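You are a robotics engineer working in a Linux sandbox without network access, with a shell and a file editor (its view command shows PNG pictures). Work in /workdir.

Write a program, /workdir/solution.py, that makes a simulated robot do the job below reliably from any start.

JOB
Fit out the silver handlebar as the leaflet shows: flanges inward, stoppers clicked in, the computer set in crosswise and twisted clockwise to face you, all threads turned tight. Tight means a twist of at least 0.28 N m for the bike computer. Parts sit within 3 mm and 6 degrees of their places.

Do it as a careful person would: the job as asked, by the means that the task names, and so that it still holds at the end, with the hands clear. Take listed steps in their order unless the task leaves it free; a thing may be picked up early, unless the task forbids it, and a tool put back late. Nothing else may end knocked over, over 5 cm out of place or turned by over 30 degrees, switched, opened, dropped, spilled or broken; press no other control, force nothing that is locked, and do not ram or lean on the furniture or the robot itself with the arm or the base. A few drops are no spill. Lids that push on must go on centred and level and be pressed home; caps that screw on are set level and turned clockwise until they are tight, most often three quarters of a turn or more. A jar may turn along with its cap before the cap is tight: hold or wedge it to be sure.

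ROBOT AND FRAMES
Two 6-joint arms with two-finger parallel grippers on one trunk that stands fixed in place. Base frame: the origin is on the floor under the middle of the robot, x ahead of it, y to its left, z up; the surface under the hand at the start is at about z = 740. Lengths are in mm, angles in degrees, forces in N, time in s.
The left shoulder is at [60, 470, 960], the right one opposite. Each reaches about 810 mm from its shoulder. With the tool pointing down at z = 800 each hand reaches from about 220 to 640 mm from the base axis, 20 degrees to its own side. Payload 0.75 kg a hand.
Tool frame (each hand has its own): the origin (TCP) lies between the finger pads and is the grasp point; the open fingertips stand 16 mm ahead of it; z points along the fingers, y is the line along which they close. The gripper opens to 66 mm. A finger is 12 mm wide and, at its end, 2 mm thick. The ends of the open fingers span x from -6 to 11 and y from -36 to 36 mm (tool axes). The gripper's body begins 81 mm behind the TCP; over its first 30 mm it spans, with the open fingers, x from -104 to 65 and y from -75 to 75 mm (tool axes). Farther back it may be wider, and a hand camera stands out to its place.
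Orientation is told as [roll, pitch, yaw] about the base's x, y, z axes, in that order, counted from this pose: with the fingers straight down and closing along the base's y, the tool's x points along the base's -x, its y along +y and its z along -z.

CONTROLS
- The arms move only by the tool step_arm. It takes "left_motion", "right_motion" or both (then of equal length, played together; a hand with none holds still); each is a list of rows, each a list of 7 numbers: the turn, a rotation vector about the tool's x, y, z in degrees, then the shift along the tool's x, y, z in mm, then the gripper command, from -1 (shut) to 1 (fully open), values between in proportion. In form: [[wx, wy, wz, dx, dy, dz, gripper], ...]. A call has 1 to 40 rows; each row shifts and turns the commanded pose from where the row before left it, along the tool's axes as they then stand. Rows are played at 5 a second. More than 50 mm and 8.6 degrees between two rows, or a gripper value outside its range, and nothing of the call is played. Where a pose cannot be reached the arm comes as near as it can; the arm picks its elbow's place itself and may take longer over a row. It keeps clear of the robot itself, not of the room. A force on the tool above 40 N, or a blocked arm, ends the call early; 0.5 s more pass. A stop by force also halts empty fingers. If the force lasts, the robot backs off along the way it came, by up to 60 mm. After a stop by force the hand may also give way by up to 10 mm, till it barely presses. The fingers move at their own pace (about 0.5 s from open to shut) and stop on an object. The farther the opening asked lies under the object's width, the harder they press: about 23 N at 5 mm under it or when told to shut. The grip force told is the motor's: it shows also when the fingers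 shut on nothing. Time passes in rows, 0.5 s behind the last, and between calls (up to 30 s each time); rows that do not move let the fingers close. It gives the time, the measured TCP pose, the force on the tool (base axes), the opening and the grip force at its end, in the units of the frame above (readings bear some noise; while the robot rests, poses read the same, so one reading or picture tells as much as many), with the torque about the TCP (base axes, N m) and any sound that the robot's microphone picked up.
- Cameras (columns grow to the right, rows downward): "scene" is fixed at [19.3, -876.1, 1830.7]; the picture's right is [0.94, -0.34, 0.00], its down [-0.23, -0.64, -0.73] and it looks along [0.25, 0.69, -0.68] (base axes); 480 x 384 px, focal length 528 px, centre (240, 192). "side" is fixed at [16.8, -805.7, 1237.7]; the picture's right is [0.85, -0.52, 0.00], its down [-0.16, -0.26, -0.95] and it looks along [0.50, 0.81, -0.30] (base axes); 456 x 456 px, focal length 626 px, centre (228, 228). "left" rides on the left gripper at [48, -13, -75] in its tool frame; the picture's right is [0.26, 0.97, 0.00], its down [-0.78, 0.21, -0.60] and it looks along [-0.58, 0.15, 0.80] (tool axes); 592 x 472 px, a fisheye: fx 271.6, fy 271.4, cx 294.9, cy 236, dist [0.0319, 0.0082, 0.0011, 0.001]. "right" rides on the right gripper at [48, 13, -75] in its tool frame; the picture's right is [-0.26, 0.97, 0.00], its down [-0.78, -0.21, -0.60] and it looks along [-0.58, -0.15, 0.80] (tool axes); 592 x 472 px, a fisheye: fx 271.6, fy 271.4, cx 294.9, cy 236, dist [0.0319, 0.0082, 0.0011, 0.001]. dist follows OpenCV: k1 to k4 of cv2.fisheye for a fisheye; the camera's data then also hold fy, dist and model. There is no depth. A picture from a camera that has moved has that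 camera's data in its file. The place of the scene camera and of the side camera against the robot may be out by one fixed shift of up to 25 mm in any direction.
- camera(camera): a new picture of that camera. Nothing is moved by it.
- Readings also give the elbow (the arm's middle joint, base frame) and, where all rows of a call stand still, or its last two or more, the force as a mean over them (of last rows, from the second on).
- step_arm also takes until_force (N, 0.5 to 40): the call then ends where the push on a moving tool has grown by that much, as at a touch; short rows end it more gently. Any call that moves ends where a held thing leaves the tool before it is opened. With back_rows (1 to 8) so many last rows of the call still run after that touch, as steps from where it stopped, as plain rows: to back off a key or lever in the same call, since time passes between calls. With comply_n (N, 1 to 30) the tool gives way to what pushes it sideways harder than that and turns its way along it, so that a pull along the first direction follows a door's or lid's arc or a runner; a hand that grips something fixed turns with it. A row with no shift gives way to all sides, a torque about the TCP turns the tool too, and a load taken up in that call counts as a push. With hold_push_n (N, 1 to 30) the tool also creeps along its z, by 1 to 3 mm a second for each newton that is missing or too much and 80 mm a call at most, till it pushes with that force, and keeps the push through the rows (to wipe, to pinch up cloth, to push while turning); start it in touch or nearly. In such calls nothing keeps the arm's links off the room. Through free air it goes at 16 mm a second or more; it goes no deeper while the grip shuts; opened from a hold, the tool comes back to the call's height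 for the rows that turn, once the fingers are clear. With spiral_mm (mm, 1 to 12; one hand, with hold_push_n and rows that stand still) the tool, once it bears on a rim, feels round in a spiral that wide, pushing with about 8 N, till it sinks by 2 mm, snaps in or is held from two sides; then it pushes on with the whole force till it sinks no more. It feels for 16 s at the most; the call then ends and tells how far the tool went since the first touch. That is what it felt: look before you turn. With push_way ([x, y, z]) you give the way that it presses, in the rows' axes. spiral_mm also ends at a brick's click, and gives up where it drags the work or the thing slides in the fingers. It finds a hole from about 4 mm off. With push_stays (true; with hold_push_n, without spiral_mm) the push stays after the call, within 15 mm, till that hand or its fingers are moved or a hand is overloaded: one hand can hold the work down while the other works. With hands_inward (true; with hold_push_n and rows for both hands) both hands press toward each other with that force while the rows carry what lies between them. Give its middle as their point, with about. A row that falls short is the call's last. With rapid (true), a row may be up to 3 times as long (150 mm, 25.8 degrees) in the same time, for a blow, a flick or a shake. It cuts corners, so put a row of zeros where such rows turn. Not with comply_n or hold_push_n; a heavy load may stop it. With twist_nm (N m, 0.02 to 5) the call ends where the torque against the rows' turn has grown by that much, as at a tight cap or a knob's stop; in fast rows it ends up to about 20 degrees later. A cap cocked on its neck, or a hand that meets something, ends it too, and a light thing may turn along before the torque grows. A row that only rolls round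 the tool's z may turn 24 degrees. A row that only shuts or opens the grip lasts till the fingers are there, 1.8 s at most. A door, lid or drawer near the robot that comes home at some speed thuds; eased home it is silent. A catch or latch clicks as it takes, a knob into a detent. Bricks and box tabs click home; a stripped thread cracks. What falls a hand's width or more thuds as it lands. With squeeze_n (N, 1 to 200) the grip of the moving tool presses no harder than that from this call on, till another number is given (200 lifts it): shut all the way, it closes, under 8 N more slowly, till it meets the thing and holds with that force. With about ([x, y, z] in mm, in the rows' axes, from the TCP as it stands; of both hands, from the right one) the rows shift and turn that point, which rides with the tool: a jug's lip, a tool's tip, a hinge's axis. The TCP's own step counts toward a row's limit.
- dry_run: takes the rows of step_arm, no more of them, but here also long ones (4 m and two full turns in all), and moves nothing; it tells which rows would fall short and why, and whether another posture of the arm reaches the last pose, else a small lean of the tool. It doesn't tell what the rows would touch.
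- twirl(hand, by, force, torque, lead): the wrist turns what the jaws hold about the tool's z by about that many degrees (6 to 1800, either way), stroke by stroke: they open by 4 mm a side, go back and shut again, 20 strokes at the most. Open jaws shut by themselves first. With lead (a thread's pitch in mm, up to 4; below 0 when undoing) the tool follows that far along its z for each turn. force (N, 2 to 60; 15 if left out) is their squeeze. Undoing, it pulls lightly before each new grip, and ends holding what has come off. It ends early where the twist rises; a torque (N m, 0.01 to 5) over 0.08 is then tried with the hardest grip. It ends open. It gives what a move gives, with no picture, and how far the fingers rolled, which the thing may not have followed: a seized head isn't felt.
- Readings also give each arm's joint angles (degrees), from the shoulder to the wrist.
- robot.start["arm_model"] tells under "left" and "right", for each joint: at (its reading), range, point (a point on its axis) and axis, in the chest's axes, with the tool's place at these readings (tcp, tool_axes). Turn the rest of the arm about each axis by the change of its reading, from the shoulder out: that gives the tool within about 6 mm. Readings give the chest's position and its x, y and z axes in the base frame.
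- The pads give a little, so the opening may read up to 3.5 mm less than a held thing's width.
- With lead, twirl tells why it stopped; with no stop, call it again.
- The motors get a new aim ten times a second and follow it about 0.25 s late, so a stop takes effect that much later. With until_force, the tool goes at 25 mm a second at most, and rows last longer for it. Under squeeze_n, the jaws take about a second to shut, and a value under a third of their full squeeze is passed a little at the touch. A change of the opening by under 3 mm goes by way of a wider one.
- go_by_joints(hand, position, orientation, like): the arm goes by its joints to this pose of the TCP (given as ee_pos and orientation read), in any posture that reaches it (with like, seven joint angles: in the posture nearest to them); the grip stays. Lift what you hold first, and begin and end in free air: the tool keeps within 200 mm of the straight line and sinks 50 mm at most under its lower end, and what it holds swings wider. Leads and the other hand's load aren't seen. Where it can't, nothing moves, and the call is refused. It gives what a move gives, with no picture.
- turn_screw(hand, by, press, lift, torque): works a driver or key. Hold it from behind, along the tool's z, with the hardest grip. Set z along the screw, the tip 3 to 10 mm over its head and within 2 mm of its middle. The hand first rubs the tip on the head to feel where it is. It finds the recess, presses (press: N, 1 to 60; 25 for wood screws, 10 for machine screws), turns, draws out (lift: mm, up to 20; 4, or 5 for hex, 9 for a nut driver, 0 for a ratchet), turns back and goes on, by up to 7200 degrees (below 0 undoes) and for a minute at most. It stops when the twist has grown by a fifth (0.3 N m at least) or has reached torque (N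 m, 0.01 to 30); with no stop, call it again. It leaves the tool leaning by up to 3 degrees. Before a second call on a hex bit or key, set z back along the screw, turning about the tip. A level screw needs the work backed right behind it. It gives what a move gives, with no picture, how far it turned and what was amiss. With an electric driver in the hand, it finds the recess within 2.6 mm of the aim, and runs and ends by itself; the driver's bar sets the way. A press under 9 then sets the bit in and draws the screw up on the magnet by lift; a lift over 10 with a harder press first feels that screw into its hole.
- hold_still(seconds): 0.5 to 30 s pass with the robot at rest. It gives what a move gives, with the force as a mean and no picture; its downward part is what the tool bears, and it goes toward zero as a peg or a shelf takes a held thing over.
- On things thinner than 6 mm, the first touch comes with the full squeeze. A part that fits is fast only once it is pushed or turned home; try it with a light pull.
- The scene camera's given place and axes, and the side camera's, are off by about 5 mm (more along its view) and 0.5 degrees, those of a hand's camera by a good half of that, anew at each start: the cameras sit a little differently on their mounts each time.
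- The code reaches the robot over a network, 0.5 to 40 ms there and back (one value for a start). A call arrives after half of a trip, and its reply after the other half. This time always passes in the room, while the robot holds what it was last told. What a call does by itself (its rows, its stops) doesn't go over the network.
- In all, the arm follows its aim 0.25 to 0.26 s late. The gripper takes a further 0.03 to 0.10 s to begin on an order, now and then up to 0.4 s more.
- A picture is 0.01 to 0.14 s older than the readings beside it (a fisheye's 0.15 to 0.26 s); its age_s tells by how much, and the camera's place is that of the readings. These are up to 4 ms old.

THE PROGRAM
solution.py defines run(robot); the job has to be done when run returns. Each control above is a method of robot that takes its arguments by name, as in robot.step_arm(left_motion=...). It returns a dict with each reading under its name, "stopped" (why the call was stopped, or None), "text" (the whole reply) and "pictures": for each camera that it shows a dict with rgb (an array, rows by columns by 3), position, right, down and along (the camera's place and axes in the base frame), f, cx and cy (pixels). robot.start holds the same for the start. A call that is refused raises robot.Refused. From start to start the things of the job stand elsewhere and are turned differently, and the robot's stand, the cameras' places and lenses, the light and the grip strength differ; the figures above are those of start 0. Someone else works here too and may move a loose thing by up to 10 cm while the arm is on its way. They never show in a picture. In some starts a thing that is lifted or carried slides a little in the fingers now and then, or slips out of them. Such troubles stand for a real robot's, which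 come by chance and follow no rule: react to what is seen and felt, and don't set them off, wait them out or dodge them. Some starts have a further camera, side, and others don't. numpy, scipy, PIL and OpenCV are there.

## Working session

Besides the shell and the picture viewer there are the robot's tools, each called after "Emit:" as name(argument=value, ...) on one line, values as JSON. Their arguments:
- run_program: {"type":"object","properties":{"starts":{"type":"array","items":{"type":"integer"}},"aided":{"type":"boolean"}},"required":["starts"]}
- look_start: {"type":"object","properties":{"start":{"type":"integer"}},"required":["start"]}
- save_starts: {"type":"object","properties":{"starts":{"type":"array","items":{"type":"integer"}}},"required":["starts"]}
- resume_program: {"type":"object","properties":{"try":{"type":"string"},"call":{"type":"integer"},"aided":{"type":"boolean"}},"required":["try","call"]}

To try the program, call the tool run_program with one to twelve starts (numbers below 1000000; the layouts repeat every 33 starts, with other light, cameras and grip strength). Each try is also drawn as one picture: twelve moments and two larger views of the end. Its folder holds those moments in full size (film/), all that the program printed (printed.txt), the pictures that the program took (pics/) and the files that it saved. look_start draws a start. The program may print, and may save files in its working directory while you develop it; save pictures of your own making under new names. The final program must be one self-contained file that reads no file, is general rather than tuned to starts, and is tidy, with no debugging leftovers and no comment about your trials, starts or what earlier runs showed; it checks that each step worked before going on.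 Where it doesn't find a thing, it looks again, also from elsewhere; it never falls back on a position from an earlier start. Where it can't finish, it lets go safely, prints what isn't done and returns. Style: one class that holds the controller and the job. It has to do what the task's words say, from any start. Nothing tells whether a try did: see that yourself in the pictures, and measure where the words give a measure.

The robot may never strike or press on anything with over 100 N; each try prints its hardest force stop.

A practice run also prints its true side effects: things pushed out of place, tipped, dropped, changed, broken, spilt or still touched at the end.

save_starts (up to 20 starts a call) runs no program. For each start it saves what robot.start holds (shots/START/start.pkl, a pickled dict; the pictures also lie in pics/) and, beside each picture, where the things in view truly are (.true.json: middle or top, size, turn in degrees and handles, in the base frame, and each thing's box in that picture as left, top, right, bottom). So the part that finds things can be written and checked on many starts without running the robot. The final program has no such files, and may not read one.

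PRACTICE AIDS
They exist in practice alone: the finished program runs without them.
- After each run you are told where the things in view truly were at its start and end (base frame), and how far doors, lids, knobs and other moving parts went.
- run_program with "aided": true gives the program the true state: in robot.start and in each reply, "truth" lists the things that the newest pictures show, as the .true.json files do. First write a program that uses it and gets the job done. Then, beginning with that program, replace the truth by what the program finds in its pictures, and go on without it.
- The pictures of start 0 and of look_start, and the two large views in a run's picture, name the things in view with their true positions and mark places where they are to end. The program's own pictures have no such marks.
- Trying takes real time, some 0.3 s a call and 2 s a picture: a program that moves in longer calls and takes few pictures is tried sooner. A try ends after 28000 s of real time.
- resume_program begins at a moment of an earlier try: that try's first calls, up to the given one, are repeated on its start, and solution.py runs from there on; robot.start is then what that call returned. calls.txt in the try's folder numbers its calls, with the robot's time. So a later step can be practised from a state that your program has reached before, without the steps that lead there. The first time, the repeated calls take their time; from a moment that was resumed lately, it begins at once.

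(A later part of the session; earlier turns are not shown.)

Emit:
run_program(starts=[0,13,5,12], aided=true)

```text
start 0: the program ran to its end; ended at 796 s after 614 calls; force stops 0; side effects: none; picture: runs/034_start0/film.png
truly, at the start (base frame, mm): lock collar middle [373.0, 439.0, 772.0], turned -162.0 degrees; lock collar middle [435.0, 262.0, 772.0], turned 19.0 degrees; flanged grip middle [404.0, 350.0, 772.0], turned 15.0 degrees; lock collar middle [510.0, -16.0, 772.0], turned 171.0 degrees; lock collar middle [484.0, -202.0, 772.0], turned -8.0 degrees; flanged grip middle [497.0, -110.0, 772.0], turned -12.0 degrees; bar end stopper middle [419.0, 508.0, 753.0], turned -96.0 degrees; bar end stopper middle [383.0, -91.0, 753.0], turned -2.0 degrees; bike computer middle [405.0, 74.0, 750.0], turned -35.0 degrees; finned pad middle [500.0, -461.0, 771.0], turned -90.0 degrees; finned pad middle [500.0, -513.0, 771.0], turned -90.0 degrees; pad board middle [500.0, -485.0, 752.0], turned -90.0 degrees; left grip rest middle [417.0, 315.0, 756.0], turned -71.0 degrees; pin board middle [500.0, -755.0, 754.0], turned -90.0 degrees; cassette lockring middle [398.0, 772.0, 765.0], turned -90.0 degrees; right grip rest middle [492.0, -146.0, 756.0], turned -98.0 degrees
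truly, at the end (base frame, mm): lock collar middle [564.0, 438.0, 865.0], turned 6.0 degrees; lock collar middle [577.0, 316.0, 865.0], turned 6.0 degrees; flanged grip middle [571.0, 377.0, 865.0], turned 6.0 degrees; lock collar middle [564.0, -268.0, 865.0], turned 174.0 degrees; lock collar middle [577.0, -146.0, 865.0], turned -6.0 degrees; flanged grip middle [571.0, -207.0, 865.0], turned -6.0 degrees; bar end stopper middle [564.0, 439.0, 865.0], turned -174.0 degrees; bar end stopper middle [564.0, -269.0, 865.0], turned 174.0 degrees; bike computer middle [668.0, 85.0, 887.0], turned -91.0 degrees; finned pad middle [500.0, -513.0, 771.0], turned -90.0 degrees; finned pad middle [500.0, -461.0, 771.0], turned -90.0 degrees; pad board middle [500.0, -485.0, 752.0], turned -90.0 degrees; left grip rest middle [417.0, 315.0, 756.0], turned -71.0 degrees; cassette lockring middle [398.0, 772.0, 765.0], turned -90.0 degrees; pin board middle [500.0, -755.0, 754.0], turned -90.0 degrees
Trouble: the stopper does not go home.

start 13: the program ran to its end; ended at 658 s after 457 calls; force stops 0; side effects: none; picture: runs/034_start13/film.png
truly, at the start (base frame, mm): lock collar middle [271.0, 202.0, 772.0], turned -174.0 degrees; lock collar middle [295.0, 15.0, 772.0], turned 7.0 degrees; flanged grip middle [283.0, 108.0, 772.0], turned 3.0 degrees; lock collar middle [345.0, -232.0, 772.0], turned 175.0 degrees; lock collar middle [334.0, -419.0, 772.0], turned -4.0 degrees; flanged grip middle [340.0, -326.0, 772.0], turned -8.0 degrees; bar end stopper middle [428.0, 297.0, 753.0], turned 151.0 degrees; bar end stopper middle [275.0, -159.0, 753.0], turned -27.0 degrees; bike computer middle [446.0, -284.0, 750.0], turned 22.0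 degrees; left grip rest middle [288.0, 71.0, 756.0], turned -83.0 degrees; right grip rest middle [337.0, -363.0, 756.0], turned -94.0 degrees
truly, at the end (base frame, mm): lock collar middle [464.0, 238.0, 865.0], turned 7.0 degrees; lock collar middle [477.0, 116.0, 865.0], turned 6.0 degrees; flanged grip middle [471.0, 177.0, 865.0], turned 6.0 degrees; lock collar middle [464.0, -468.0, 865.0], turned 174.0 degrees; lock collar middle [477.0, -346.0, 865.0], turned -6.0 degrees; flanged grip middle [471.0, -407.0, 865.0], turned -4.0 degrees; bar end stopper middle [464.0, 239.0, 865.0], turned -174.0 degrees; bar end stopper middle [464.0, -469.0, 865.0], turned 174.0 degrees; bike computer middle [568.0, -115.0, 887.0], turned -90.0 degrees; cassette lockring middle [298.0, 572.0, 765.0], turned -90.0 degrees; right grip rest middle [337.0, -363.0, 756.0], turned -93.0 degrees; finned pad middle [400.0, -661.0, 771.0], turned -90.0 degrees; finned pad middle [400.0, -713.0, 771.0], turned -90.0 degrees; spacer board middle [370.0, 700.0, 754.0], turned -90.0 degrees; pad board middle [400.0, -685.0, 752.0], turned -90.0 degrees; twelve tooth sprocket middle [298.0, 742.0, 765.0], turned -90.0 degrees

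start 5: the program ran to its end; ended at 650 s after 447 calls; force stops 0; side effects: none; picture: runs/034_start5/film.png
truly, at the start (base frame, mm): lock collar middle [400.0, 342.0, 772.0], turned 179.0 degrees; lock collar middle [400.0, 154.0, 772.0], turned 0.0 degrees; flanged grip middle [400.0, 247.0, 772.0], turned -4.0 degrees; lock collar middle [340.0, -58.0, 772.0], turned -157.0 degrees; lock collar middle [417.0, -230.0, 772.0], turned 24.0 degrees; flanged grip middle [379.0, -145.0, 772.0], turned 20.0 degrees; bar end stopper middle [455.0, 160.0, 753.0], turned 94.0 degrees; bar end stopper middle [328.0, -410.0, 753.0], turned -127.0 degrees; bike computer middle [313.0, 84.0, 750.0], turned -105.0 degrees; right grip rest middle [394.0, -179.0, 756.0], turned -66.0 degrees; left grip rest middle [400.0, 210.0, 756.0], turned -90.0 degrees
truly, at the end (base frame, mm): lock collar middle [527.0, 216.0, 865.0], turned 6.0 degrees; lock collar middle [514.0, 339.0, 865.0], turned -172.0 degrees; flanged grip middle [521.0, 277.0, 865.0], turned 6.0 degrees; lock collar middle [515.0, -368.0, 865.0], turned 175.0 degrees; lock collar middle [527.0, -246.0, 865.0], turned -6.0 degrees; flanged grip middle [521.0, -307.0, 865.0], turned 174.0 degrees; bar end stopper middle [514.0, 339.0, 865.0], turned -174.0 degrees; bar end stopper middle [514.0, -369.0, 865.0], turned 174.0 degrees; bike computer middle [618.0, -15.0, 887.0], turned -90.0 degrees; finned pad middle [450.0, -561.0, 771.0], turned -90.0 degrees; finned pad middle [450.0, -613.0, 771.0], turned -90.0 degrees; cassette lockring middle [348.0, 672.0, 765.0], turned -90.0 degrees; pad board middle [450.0, -585.0, 752.0], turned -90.0 degrees; left grip rest middle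 [400.0, 210.0, 756.0], turned -90.0 degrees; right grip rest middle [394.0, -179.0, 756.0], turned -66.0 degrees; spacer board middle [420.0, 800.0, 754.0], turned -90.0 degrees

start 12: the program ran to its end; ended at 905 s after 734 calls; force stops 0; side effects: none; picture: runs/034_start12/film.png
truly, at the start (base frame, mm): lock collar middle [457.0, 339.0, 772.0], turned -168.0 degrees; lock collar middle [499.0, 156.0, 772.0], turned 13.0 degrees; flanged grip middle [478.0, 247.0, 772.0], turned 8.0 degrees; lock collar middle [396.0, -120.0, 772.0], turned -173.0 degrees; lock collar middle [423.0, -306.0, 772.0], turned 8.0 degrees; flanged grip middle [410.0, -214.0, 772.0], turned 4.0 degrees; bar end stopper middle [383.0, 53.0, 753.0], turned 12.0 degrees; bar end stopper middle [512.0, -294.0, 753.0], turned -84.0 degrees; bike computer middle [405.0, -43.0, 750.0], turned -169.0 degrees; left grip rest middle [486.0, 211.0, 756.0], turned -77.0 degrees; right grip rest middle [415.0, -251.0, 756.0], turned -82.0 degrees; handlebar leaflet middle [721.0, -152.0, 873.0], turned -90.0 degrees
truly, at the end (base frame, mm): lock collar middle [577.0, 166.0, 865.0], turned 6.0 degrees; lock collar middle [564.0, 288.0, 865.0], turned 6.0 degrees; flanged grip middle [571.0, 227.0, 865.0], turned 6.0 degrees; lock collar middle [564.0, -418.0, 865.0], turned -7.0 degrees; lock collar middle [577.0, -296.0, 865.0], turned -6.0 degrees; flanged grip middle [571.0, -357.0, 865.0], turned -6.0 degrees; bar end stopper middle [564.0, 289.0, 865.0], turned -174.0 degrees; bar end stopper middle [564.0, -419.0, 865.0], turned 174.0 degrees; bike computer middle [668.0, -65.0, 888.0], turned -29.0 degrees; finned pad middle [500.0, -611.0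, 771.0], turned -90.0 degrees; finned pad middle [500.0, -663.0, 771.0], turned -90.0 degrees; pad board middle [500.0, -635.0, 752.0], turned -90.0 degrees; sprocket spacer middle [550.0, 606.0, 767.0], turned -90.0 degrees; right grip rest middle [413.0, -251.0, 756.0], turned -82.0 degrees; sprocket spacer middle [550.0, 678.0, 767.0], turned -90.0 degrees; twelve tooth sprocket middle [398.0, 792.0, 765.0], turned -90.0 degrees
Trouble: the computer does not turn in the mount.
Trouble: no fingertip can reach the computer.
Trouble: no fingertip can reach the computer.
Trouble: no fingertip can reach the computer.
Trouble: no fingertip can reach the computer.
Giving up: a step failed again and again. Not done: the computer.
```

```bash
cd /workdir; grep -E "pushed|pinch|force|read|over" runs/034_start12/dbg.txt | cut -c1-130; grep -B32 -A3 "Trouble" runs/034_start0/dbg.txt | cut -c1-130; for s in 0 13 5 12; do grep -c tip runs/034_start$s/dbg.txt; done;  grep -E "pushed|force|read" runs/034_start13/dbg.txt | cut -c1-130
```

```text
  over 28 #442 [-0.14 -0.25  0.42  0.09 -0.22  0.04] F [10.1, 5.5, -2.1] w 45.0
  over 28 #446 [-0.19  0.44 -0.19  0.2   0.   -0.23] F [-5.9, -2.8, 0.1] w 45.0
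  read 90.5 [-0.79  0.3   0.17] [-0.33 -0.6 ] 1.0 ([668.0, -65.0, 888.0], 0.0, 0)
  force 1.547571283717395 -0.641171430601162
  pushed right -29 #466 [-0.22  1.65  0.98  0.15 -0.53  0.  ] F [0.6, 3.2, 1.6] w 0.1
  read 64.0 [-0.69 -0.1   0.1 ] [-0.19 -0.23] 0.999809 ([668.0, -65.0, 888.0], -27.0, 0)
  force 0.15525848194705338 0.006476272934924143
  pushed right -3 #477 [-1.98 -0.08 -7.58 -0.18  0.66  0.16] F [-8.1, -6.0, 0.4] w 0.0
  read 64.6 [-1.12 -0.1  -0.04] [-0.06 -0.27] 0.9976196 ([668.0, -65.0, 888.0], -26.0, 0)
  force 0.0 -0.41935133779152234
  pushed right -3 #490 [-1.53 -0.2  -6.39 -0.41  0.87  0.23] F [-8.5, -6.3, -0.2] w 0.1
  read 67.7 [-1.07  0.15 -0.04] [-0.03 -0.4 ] 0.99794865 ([668.0, -65.0, 888.0], -23.0, 0)
  force 0.0 0.10620397724849229
  pushed right -6 #501 [-1.29  0.43 -3.79 -0.03  0.29  0.09] F [-9.8, -6.4, 0.5] w 0.1
  read 65.9 [-0.93 -0.12  0.13] [-0.04 -0.26] 0.9996989 ([668.0, -65.0, 888.0], -25.0, 0)
  force 0.0 0.06489122530251734
  pushed right -6 #514 [-1.44  0.17 -7.12 -0.5   0.47  0.16] F [-8.4, -6.1, 1.3] w 0.0
  read 64.4 [-0.87  0.1  -0.03] [-0.03 -0.26] 1.0 ([668.0, -65.0, 888.0], -26.0, 0)
  force 0.0 0.3986701416885808
  pushed right -3 #527 [-1.01 -1.84 -2.13 -0.22  0.18 -0.22] F [-9.6, -6.2, 0.8] w 0.1
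  read 62.1 [-0.45 -0.31  0.13] [-0.16 -0.02] 1.0 ([668.0, -65.0, 888.0], -28.0, 0)
  force 0.20440685711644913 0.14845241942996384
  pushed right -3 #582 [-1.4   1.07 -0.87  0.18 -0.05  0.2 ] F [-8.7, -5.2, -0.3] w 0.0
  read 62.2 [-0.57 -0.19  0.04] [-0.09 -0.16] 0.9985209 ([668.0, -65.0, 888.0], -28.0, 0)
  force 0.40436643025640573 -0.009356467373140775
  pushed right -3 #592 [-1.65  0.7  -3.32 -0.38  0.42  0.15] F [-8.2, -5.1, 0.0] w 0.0
  read 61.9 [-0.68 -0.13  0.09] [-0.03 -0.11] 1.0 ([668.0, -65.0, 888.0], -29.0, 0)
  force 0.2493459283071772 0.6965237788517243
  pushed right -3 #605 [-1.75  0.61 -2.82 -0.1   0.26 -0.14] F [-7.3, -6.1, 0.2] w 0.0
  read 61.8 [-1.18 -0.09 -0.03] [-0.03 -0.16] 1.0 ([668.0, -65.0, 888.0], -29.0, 0)
MARK step2 call 128 t 166.5
  at #138 [-0.17  2.06  0.24  0.22  0.27 -0.09] F [-5.5, -6.0, 1.2] w 45.6
  pre #151 [-0.31  0.11  0.74  0.01 -0.11 -0.02] F [7.5, 2.7, -0.9] w 29.1
   tip [ 0.   -0.01  6.64] [0.06 0.29] 0.89 []
  gap 3.8 0.8422836
  stroke 0.0 #165 [-0.65 -3.49 -0.5  -0.07  0.01 -0.46] F [-5.8, -2.4, 0.9] w 27.8
  stroke 0.0 #166 [-0.35 -2.42  0.11 -0.07  0.01 -0.36] F [-3.4, -2.1, -0.2] w 27.7
  press 7 -1.8 [] #167 [-0.03  0.   -0.01  0.03 -0.1  -0.18] F [0.7, -5.6, -4.9] w 27.6
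  gap 1.6 0.86455107
Fitted the right outer collar.
MARK step3 call 172 t 215.3
  at #181 [-0.28  0.15  0.09 -0.01  0.22 -0.24] F [0.6, 2.0, -2.3] w 46.5
  pre #194 [-1.55  0.06 -0.83  0.02  0.37  0.08] F [-2.5, 0.2, -1.0] w 28.4
   tip [ 0.3  -0.33  5.82] [-0.02 -0.02] 1.00 []
  stroke 0.0 #196 [-0.41 -3.76  0.03 -0.03  0.03 -0.21] F [-4.6, -1.1, 0.1] w 28.4
  stroke 0.0 #197 [-0.39 -3.45  0.02 -0.03  0.03 -0.11] F [-5.1, -1.0, 0.6] w 28.4
  press 8 -1.7 [] #198 [ 0.03 -0.01 -0.04  0.06 -0.19  0.08] F [2.0, -6.4, -4.7] w 28.4
  press 12 -0.7 ['snap'] #199 [ 0.05 -0.01 -0.09  0.15 -0.34  0.14] F [1.4, -9.2, -5.9] w 28.4
  gap -0.2 0.78
  press 8 0.0 ['snap', 'pop', 'snap'] #210 [ 0.08 -0.01  0.02 -0.08 -0.28  0.21] F [0.4, -5.8, -6.1] w 28.6
  gap -0.3 0.74
  press 8 1.1 ['snap', 'pop', 'snap', 'pop'] #221 [ 0.07 -0.01 -0.02  0.04 -0.01  0.15] F [-2.5, -6.7, -3.5] w 29.1
  press 12 1.4 ['snap', 'pop', 'snap', 'pop'] #222 [-0.    0.    0.03 -0.06  0.22 -0.03] F [-1.7, -11.4, -4.2] w 29.1
  press 16 1.8 ['snap', 'pop', 'snap', 'pop'] #223 [ 0.06 -0.    0.03 -0.06  0.08  0.13] F [-2.1, -14.7, -4.7] w 29.1
  gap -0.3 0.72
  press 8 1.0 ['snap', 'pop', 'snap', 'pop'] #232 [-0.01  0.   -0.01  0.03  0.07 -0.04] F [-1.8, -7.4, -4.3] w 28.8
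  press 12 1.2 ['snap', 'pop', 'snap', 'pop'] #233 [ 0.05 -0.    0.03 -0.07 -0.07  0.12] F [-2.8, -11.8, -6.2] w 28.9
  press 16 1.6 ['snap', 'pop', 'snap', 'pop'] #234 [-0.04  0.01  0.04 -0.06  0.3  -0.12] F [-1.2, -15.5, -5.6] w 28.9
  gap -0.2 0.72
  press 8 0.3 ['snap', 'pop', 'snap', 'pop'] #244 [-0.01  0.   -0.01  0.04  0.14 -0.04] F [-1.8, -7.0, -2.7] w 28.4
  press 12 0.6 ['snap', 'pop', 'snap', 'pop'] #245 [ 0.04 -0.    0.03 -0.06  0.07  0.09] F [-2.9, -12.6, -5.1] w 28.2
  press 16 0.8 ['snap', 'pop', 'snap', 'pop'] #246 [ 0.06  0.    0.07 -0.17 -0.07  0.15] F [3.1, -16.0, -2.9] w 28.2
Trouble: the stopper does not go home.
  gap 3.5 0.7333419
  press 8 -0.0 ['snap', 'pop', 'snap', 'pop', 'snap'] #302 [ 0.02 -0.01 -0.06  0.15  0.21  0.03] F [1.4, -5.6, -4.4] w 28.8
  gap -0.3 0.7291667
8
9
8
15
  force 0.0 -0.12117831718314848
  pushed right 30 #362 [-0.36  0.61  0.74  0.06  0.08 -0.11] F [-2.2, -2.3, 2.2] w 0.0
  read 90.0 [-0.99 -0.33 -0.29] [ 0.11 -0.73] 1.0 ([568.0, -115.0, 888.0], 0.0, 0)
tw 9.6:0.30 tw 6.8:0.31 tw 4.9:0.33 tw 3.6:0.30 tw 2.0:0.35 tw 0.8:0.33 tw -0.6:0.80   read 0.1 [-0.8  -0.19 -0.69] [0.78 0.41] 1.
```

```bash
cd /workdir && wc -l src/*.py && cat build.sh && cat src/00_head.py src/05_shapes.py src/06_room.py
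```

```text
   136 src/00_head.py
    86 src/05_shapes.py
    76 src/06_room.py
   212 src/10_arm.py
    96 src/20_calib.py
   102 src/30_vision.py
    94 src/35_find.py
   210 src/40_plan.py
    59 src/45_survey.py
    96 src/50_pick.py
   184 src/55_bar.py
   247 src/60_computer.py
    44 src/70_job.py
     4 src/90_run.py
    50 src/dev_base.py
    29 src/e1.py
    18 src/e10.py
    28 src/e11.py
    22 src/e12.py
    11 src/e13.py
    17 src/e14.py
    24 src/e2.py
    37 src/e3.py
    11 src/e4.py
    35 src/e5.py
    20 src/e6.py
    32 src/e7.py
    19 src/e8.py
     8 src/e9.py
    35 src/ex_lib.py
     8 src/full.py
     4 src/quiet.py
  2054 total
#!/bin/bash
# build.sh [experiment]
cd /workdir/src
if [ -z "$1" ]; then cat [0-9]*.py > ../solution.py; else cat $(ls [0-8]*.py) dev_base.py $1 > ../solution.py; fi
cat $(ls [0-8]*.py) dev_base.py > ../job.py
python3 -m py_compile ../solution.py
"""Fits out the handlebar: collar, grip, collar and stopper on each side, then the computer."""
import re

import cv2
import numpy as np
from scipy.ndimage import gaussian_filter, gaussian_filter1d, label, maximum_filter, maximum_filter1d, minimum_filter1d
from scipy.sparse.csgraph import dijkstra
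from scipy.spatial.transform import Rotation

HANDS = ("right", "left")
SIDE = {"right": -1.0, "left": 1.0}
EX, EY, EZ = np.eye(3)
DEG = np.pi / 180
TABLE = 740.0
OPEN = 66.0
RELEASE = 43.0
ATTEMPTS = 5

# Poses of the left hand, which the right one mirrors: position, yaw and lean.
SURVEY = [((330, 300, 1040), 0, 0), ((400, 170, 990), 0, -15), ((420, 200, 1000), 60, 0), ((430, 400, 950), 90, 0),
          ((430, 420, 930), 90, 30), ((330, 380, 900), 30, 10), ((330, 200, 940), 0, 25), ((320, 230, 930), -60, 0),
          ((380, 250, 980), -100, -15), ((280, 160, 960), 0, -10)]
SHIFTS = ((0, 0, 0), (-25, -30, 30), (-10, 35, 50))
PARKED = ((300, 490, 1040), 0, 0)


def unit(v):
    v = np.asarray(v, float)
    return v / (np.linalg.norm(v, axis=-1, keepdims=True) + 1e-12)


def turn(v):
    """Rotation matrices of rotation vectors."""
    return Rotation.from_rotvec(np.array(v, float)).as_matrix()


def turn_of(R):
    return Rotation.from_matrix(np.array(R, float)).as_rotvec()


def about(axis, angle):
    """Rotation matrices about the coordinate axis 0, 1 or 2."""
    angle = np.asarray(angle, float)
    R = np.zeros(angle.shape + (3, 3))
    i, j = (axis + 1) % 3, (axis + 2) % 3
    R[..., axis, axis] = 1
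    R[..., i, i] = R[..., j, j] = np.cos(angle)
    R[..., j, i] = np.sin(angle)
    R[..., i, j] = -np.sin(angle)
    return R


def frame(R=np.eye(3), p=(0, 0, 0)):
    R, p = np.asarray(R, float), np.asarray(p, float)
    T = np.zeros(np.broadcast_shapes(R.shape[:-2], p.shape[:-1]) + (4, 4))
    T[..., :3, :3], T[..., :3, 3], T[..., 3, 3] = R, p, 1
    return T


def axis_frame(p, z, y):
    """The frame at p with this z axis and its y axis as near as can be to y."""
    z = unit(z)
    x = unit(np.cross(y, z))
    return frame(np.stack([x, np.cross(z, x), z], -1), p)


def inverse(T):
    return np.linalg.inv(T)


def apply(T, points):
    return np.asarray(points, float) @ T[:3, :3].T + T[:3, 3]


def shifted(T, by):
    return frame(p=by) @ T


def nudged(T, x):
    """T shifted by x[:3] and turned about its own origin by x[3:], both in the outer axes."""
    return frame(turn(x[3:6]) @ T[:3, :3], T[:3, 3] + x[:3])


def difference(A, B):
    """The nudge that takes B to A."""
    return np.r_[A[:3, 3] - B[:3, 3], turn_of(A[:3, :3] @ B[:3, :3].T)]


def wrap(angle):
    return (angle + np.pi) % (2 * np.pi) - np.pi


def downward(p, yaw=0.0, lean=0.0):
    """A tool pose: fingers down, leant away from the camera's side, then turned about the vertical."""
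    return frame(about(2, yaw * DEG) @ about(1, np.pi - lean * DEG), p)


def holding(part, along=0.0, roll=0.0, pitch=0.0, depth=3.0):
    """The tool pose whose pads lie across the part's z axis, with the camera on the side that this axis points to."""
    across = np.array([[0, -1, 0], [0, 0, -1], [1, 0, 0]])
    return part @ frame(about(2, roll * DEG) @ across @ about(1, pitch * DEG), along * EZ) @ frame(p=(-3.5, 0, -depth))


def flush(pitch, depth):
    """Where along a collar or a stopper's head the pads lie when no finger stands out ahead of it."""
    sin, cos = np.sin(pitch * DEG), np.cos(pitch * DEG)
    return 4.3 - max(6 * cos + (15 - depth) * sin, (11.5 - 0.24 * depth) * cos - 8 * sin)


def clasping(flip, lean, along, roll=0.0, depth=6.0):
    """The tool pose, in the computer's frame, whose pads lie on its long sides."""
    return frame(about(0, roll * DEG), (along, 0, -depth)) @ downward((0, 0, 0), flip, lean) @ frame(p=(-3.5, 0, -6))


def to_pixels(lens, points):
    """Pixels of points that are given in the frame of a fisheye camera."""
    r = np.hypot(points[..., 0], points[..., 1]) + 1e-9
    angle = np.arctan2(r, points[..., 2])
    scale = angle * np.polyval(np.r_[lens["dist"][::-1], 1], angle ** 2) / r
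    return np.stack([lens["cx"] + lens["f"] * scale * points[..., 0],
                     lens["cy"] + lens["fy"] * scale * points[..., 1]], -1)


def to_rays(lens, pixels):
    x, y = (pixels[..., 0] - lens["cx"]) / lens["f"], (pixels[..., 1] - lens["cy"]) / lens["fy"]
    r = angle = np.hypot(x, y) + 1e-9
    for _ in range(6):
        angle = r / np.polyval(np.r_[lens["dist"][::-1], 1], angle ** 2)
    return np.stack([np.sin(angle) * x / r, np.sin(angle) * y / r, np.cos(angle)], -1)


def sample(image, pixels):
    flat = pixels.reshape(-1, pixels.shape[-2], 2).astype(np.float32)
    values = cv2.remap(image, flat, None, cv2.INTER_LINEAR, borderMode=cv2.BORDER_REPLICATE)
    return values.reshape(pixels.shape[:-1] + image.shape[2:])

# A solid is a stack of tubes (from, to, inner radius, outer radius) along its own z; a core widens it to a rounded box.
# From afar it shows as a patch (colour, radius). Its postures are (tilt of z, turn from the patch's long axis, height).
COLLAR = {"name": "collar", "across": 30, "colour": "blue", "patch": ("blue", 5),
          "tubes": [(-4.35, 4.35, 11.8, 14.65), (-4.0, 4.0, 11.4, 14.95)],
          "postures": [(90, 90, 32), (180, 0, 4.5), (180, 0, 18)]
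          + [(90, yaw, height) for yaw in (90, 55, 125, 20, 160) for height in (30, 15)]}
GRIP = {"name": "grip", "across": 30, "colour": "orange", "patch": ("orange", 16),
        "tubes": [(-56.8, 53.6, 11.4, 15.0), (53.6, 56.8, 11.4, 18.7)],
        "postures": [(90, yaw, height) for height in (32, 17) for yaw in (0, 180)]}
STOPPER = {"name": "stopper", "across": 30, "colour": "dark", "patch": ("dark", 7),
           "tubes": [(-4.9, -3.0, 0.0, 13.2), (-3.0, 3.0, 0.0, 14.7), (3.0, 19.5, 0.0, 8.5), (19.5, 22.1, 0.0, 6.8)],
           "postures": [(180, 0, 22), (180, 0, 31), (0, 0, 5)] + [(112, yaw, 14) for yaw in range(0, 360, 45)]}
COMPUTER = {"name": "computer", "across": 46, "patch": ("display", 12), "tubes": [(-20.0, 0.0, 0.0, 7.0)], "core": (28.0, 16.0),
            "marks": [{"colour": "green", "tubes": [(-0.1, 0.0, 0.0, 0.3)], "core": (25.6, 17.6), "middle": (3.9, 0, 0)},
                      {"colour": "orange", "tubes": [(-0.1, 0.0, 0.0, 0.3)], "core": (1.7, 8.2), "middle": (-28.0, 0, 0)}],
            "postures": [(0, yaw + flip, 20) for yaw in (0, 25, -25, 60, -60, 90) for flip in (0, 180)]}
MOUNT = {"name": "mount", "colour": "blue", "patch": ("blue", 12),
         "tubes": [(-3.6, -1.8, 12.6, 18.8), (-5.0, -0.4, 14.0, 17.35)], "postures": [(0, 0, 140)]}
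BAR_END = {"name": "bar", "colour": "metal", "tubes": [(0.0, 125.0, 0.0, 11.1)], "open": 125.0}

# What goes on each end of the bar, in order, and how far in from the end it is seated.
SEATS = (("inner collar", COLLAR, 128.7), ("grip", GRIP, 67.5), ("outer collar", COLLAR, 6.2), ("stopper", STOPPER, -3.0))

# Stages of starting a part on the bar: its tilt, its front's place (aside, up, in), the push along the bar and the push down.
HOOKING = ((10, 0, 2.5, -5, 0, 0), (10, 0, 2.5, 0, 0, 0), (10, 0, 2.5, 0.3, 2, 0), (10, 0, 0, 2, 2.5, 2), (5, 0, 0, 4, 2.5, 1.2),
           (0, 0, 0, 6, 2.5, 0))
PLUGGING = ((0, 0, 0, -5, 0, 0), (0, 0, 0, 0, 0, 0), (0, 0, 0, 2, 2.5, 0), (0, 1.7, 1.7, 2, 3, 0), (0, -1.7, 1.7, 2, 3, 0),
            (0, -1.7, -1.7, 2, 3, 0), (0, 1.7, -1.7, 2, 3, 0), (0, 0, 0, 4, 3.5, 0))

# How high the computer's top stands over the mount's when it is set in.
SET_IN = 16.1
CROSSWISE = 90.5

# The finger as convex pieces: x, distance outward from the pad, z.
FINGER = [[(x, y, 15) for x in (-2, 9.5) for y in (0, 2)] + [(x, y, z) for x, z in ((-17, -58), (24, -46)) for y in (2, 23)],
          [(x, y, z) for x, z in ((22, -45), (30, -50), (31, -58), (22, -70), (-11, -70), (-17, -58)) for y in (2.3, 24)]]


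def pierces(solid, eye, points):
    """Whether the lines from the eye through these points meet the solid (all in the solid's frame)."""
    rays = points - eye
    along = np.where(np.abs(rays[:, 2]) < 1e-6, 1e-6, rays[:, 2])
    nearest = -(rays[:, :2] @ eye[:2]) / (rays[:, :2] ** 2).sum(1)
    met = np.zeros(len(rays), bool)
    for start, end, inner, outer in solid["tubes"]:
        t = np.sort([(start - eye[2]) / along, (end - eye[2]) / along], axis=0)
        t = np.vstack([t, np.clip(nearest, t[0], t[1])])
        off = np.abs(eye[:2] + t[..., None] * rays[:, :2]) - solid.get("core", 0)
        radius = np.linalg.norm(np.maximum(off, 0), axis=-1)
        met |= (radius.min(0) < outer) & (radius.max(0) >= inner)
    return met


def outline(solid, eye):
    """Points on the solid's silhouette as seen from the eye, and the outward direction at each."""
    core, middle = np.r_[solid.get("core", (0, 0)), 0], solid.get("middle", 0)
    eye = eye - middle
    angle = (np.arange(48) + 0.5) * np.pi / 24
    radial = np.c_[np.cos(angle), np.sin(angle), np.zeros(48)]
    points, tangents = [], []
    for start, end, inner, outer in solid["tubes"]:
        for z in {start, end} - {solid.get("open")}:
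            for radius in (radius for radius in (inner, outer) if radius > 1):
                points.append(radius * radial + z * EZ)
                tangents.append(np.cross(EZ, radial))
            for k in (0, 1) if core.any() else ():
                for side in (-1, 1):
                    run = np.arange(1.2 - core[k], core[k] - 1, 1.5)[:, None] * np.eye(3)[k]
                    points.append(run + side * (core[1 - k] + outer) * np.eye(3)[1 - k] + z * EZ)
                    tangents.append(np.tile(np.eye(3)[k], (len(run), 1)))
        if not core.any() and np.hypot(*eye[:2]) > outer:
            z = np.arange(start + 1, end - 0.5, 2.0)[:, None] * EZ
            for side in (-1, 1):
                limb = np.arctan2(eye[1], eye[0]) + side * np.arccos(outer / np.hypot(*eye[:2]))
                points.append(z + outer * np.array([np.cos(limb), np.sin(limb), 0]))
                tangents.append(np.tile(EZ, (len(z), 1)))
    points = np.vstack(points)
    normals = unit(np.cross(points - eye, np.vstack(tangents)))
    side = pierces(solid, eye, points - 0.25 * normals) * 1 - pierces(solid, eye, points + 0.25 * normals)
    if "shaft" in solid:
        rays = (points - eye)[:, :2]
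        nearest = -(rays @ eye[:2]) / (rays ** 2).sum(1)
        side *= (nearest > 1) | (np.linalg.norm(eye[:2] + nearest[:, None] * rays, axis=1) > solid["shaft"])
    return points[side != 0] + middle, (normals * side[:, None])[side != 0]


def block(T, half, radius=0.0):
    """An obstacle: a box around T whose outline in T's x and y is widened by the radius."""
    return np.r_[inverse(T)[:3].ravel(), half, radius]


def rod(a, b, radius):
    a, b = np.asarray(a, float), np.asarray(b, float)
    return block(axis_frame((a + b) / 2, b - a, (0.3, 0.5, 0.8)), (0, 0, np.linalg.norm(b - a) / 2), radius)


def blocks_of(solid, T):
    return [block(T @ frame(p=(start + end) / 2 * EZ), (*solid.get("core", (0, 0)), (end - start) / 2), outer)
            for start, end, _, outer in solid["tubes"]]


def distances(blocks, points):
    """From each point to the nearest obstacle; below zero inside it."""
    blocks = np.asarray(blocks, np.float32)
    flat = points.reshape(-1, 3).astype(np.float32)
    gaps = []
    for some in np.array_split(flat, len(flat) // 400 + 1):
        x, y, z = (np.abs(blocks[:, 4 * k:4 * k + 3] @ some.T + blocks[:, 4 * k + 3, None]) - blocks[:, 12 + k, None] for k in range(3))
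        side = np.sqrt(np.maximum(x, 0) ** 2 + np.maximum(y, 0) ** 2) + np.minimum(np.maximum(x, y), 0) - blocks[:, 15, None]
        gaps.append((np.sqrt(np.maximum(side, 0) ** 2 + np.maximum(z, 0) ** 2) + np.minimum(np.maximum(side, z), 0)).min(0))
    return np.concatenate(gaps).reshape(points.shape[:-1])


def balls_of(solid, T):
    """Balls (x, y, z, radius) that stand in for a carried solid."""
    x, y = solid.get("core", (0, 0))
    ring = np.unique([(i * x, j * y) for i in (-1, 0, 1) for j in (-1, 1)], axis=0)
    balls = []
    for start, end, _, outer in solid["tubes"]:
        radius = min(outer, max((end - start) / 2, 4))
        spokes = about(2, np.arange(8) * np.pi / 4)[:, :2, 0] * (outer - radius) if outer > radius + 1 else np.zeros((1, 2))
        for z in np.linspace(min(start + radius, (start + end) / 2), max(end - radius, (start + end) / 2), int((end - start) / 14) + 1):
            balls += [(*(apply(T, (*(c + s), z))), radius) for c in ring for s in spokes]
    return np.array(balls)


# The table, and the robot's own platform.
ROOM = [block(frame(p=(500, 0, TABLE - 100)), (1000, 2000, 100)), block(frame(p=(-300, 0, TABLE)), (482, 2000, 103))]

# The hand as balls (x, y, z, radius) in the tool frame; a finger's y counts outward from its pad.
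FINGER_BALLS = np.array([(x, y, z, r) for xs, y, z, r in (
    ((-0.5, 8), 1.2, 13.5, 1.5), ((-1, 8.5), 2.3, 8.5, 2.5), ((-1.5, 9), 3.3, 3, 3.4), ((-2, 10), 5, -4, 4.6),
    ((-2, 11), 7.5, -13, 6.5), ((-2, 12), 11, -27, 9), ((-5, 18), 13, -47, 12), ((-3, 14), 15, -64, 13)) for x in xs])
HAND_BALLS = np.array([(x, y, -86, 12) for x in (-26, 10) for y in (-44, -22, 0, 22, 44)]
                      + [(x, y, z, 7) for x in (-31, -8, 15) for y in (-69, -58, 58, 69) for z in (-82, -90)]
                      + [(50, y, -80, 16) for y in (-13, 13)] + [(40, 0, -105, 24), (0, 0, -115, 33), (0, 0, -148, 34), (0, 0, -195, 40)]
                      + [(x, y, -115, 21) for x in (-92, -65, -38) for y in (-15, 15)])


def bar_end(side):
    """An end of the bar in the stand's frame: z points inward along it, y up."""
    return axis_frame((-104, side * 358, -16.3), (np.sin(6 * DEG), -side * np.cos(6 * DEG), 0), EZ)


def stand_blocks(S):
    """The stand with the bar and its levers; S lies in the middle of the computer mount's top."""
    rods = [((-135, 0, -140), (-135, 0, 12), 21), ((-135, 0, -15), (-58, 0, -15), 19), ((-80, -23, -15), (-80, 23, -15), 23),
            ((-80, -38, -15), (-80, -24, -15), 21), ((-62, -31, -11), (-28, -28, -11), 7), ((-32, -29, -11), (-10, -8, -11), 7),
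            ((0, 0, -14), (0, 0, 0), 18), ((-80, -75, -15), (-80, 75, -15), 16)]
    for side in (-1, 1):
        rods += [(np.multiply(a, (1, side, 1)), np.multiply(b, (1, side, 1)), radius) for a, b, radius in (
            ((-80, 70, -15), (-80, 125, -15), 14), ((-80, 120, -15), (-105, 358, -15), 11.5), ((-89, 208, -15), (-91, 225, -15), 16),
            ((-88, 216, -17), (-50, 216, -27), 11), ((-55, 163, -25), (-52, 228, -27), 13), ((-48, 220, -30), (-43, 306, -47), 7))]
    return [rod(apply(S, a), apply(S, b), radius) for a, b, radius in rods] + [block(S @ frame(p=(-135, 0, -140)), (52, 62, 8))]


def rest_blocks(G):
    """The rest that bears a grip at G (z toward the flange, y up): board, two rails and a cup."""
    return [block(G @ frame(p=(0, -26, -37)), (30, 6, 150)), rod(apply(G, (0, -20, -171)), apply(G, (0, 1, -171)), 14),
            *(block(G @ frame(p=(x, -16, -9)), (1.5, 4.5, 118)) for x in (-10, 10))]
```

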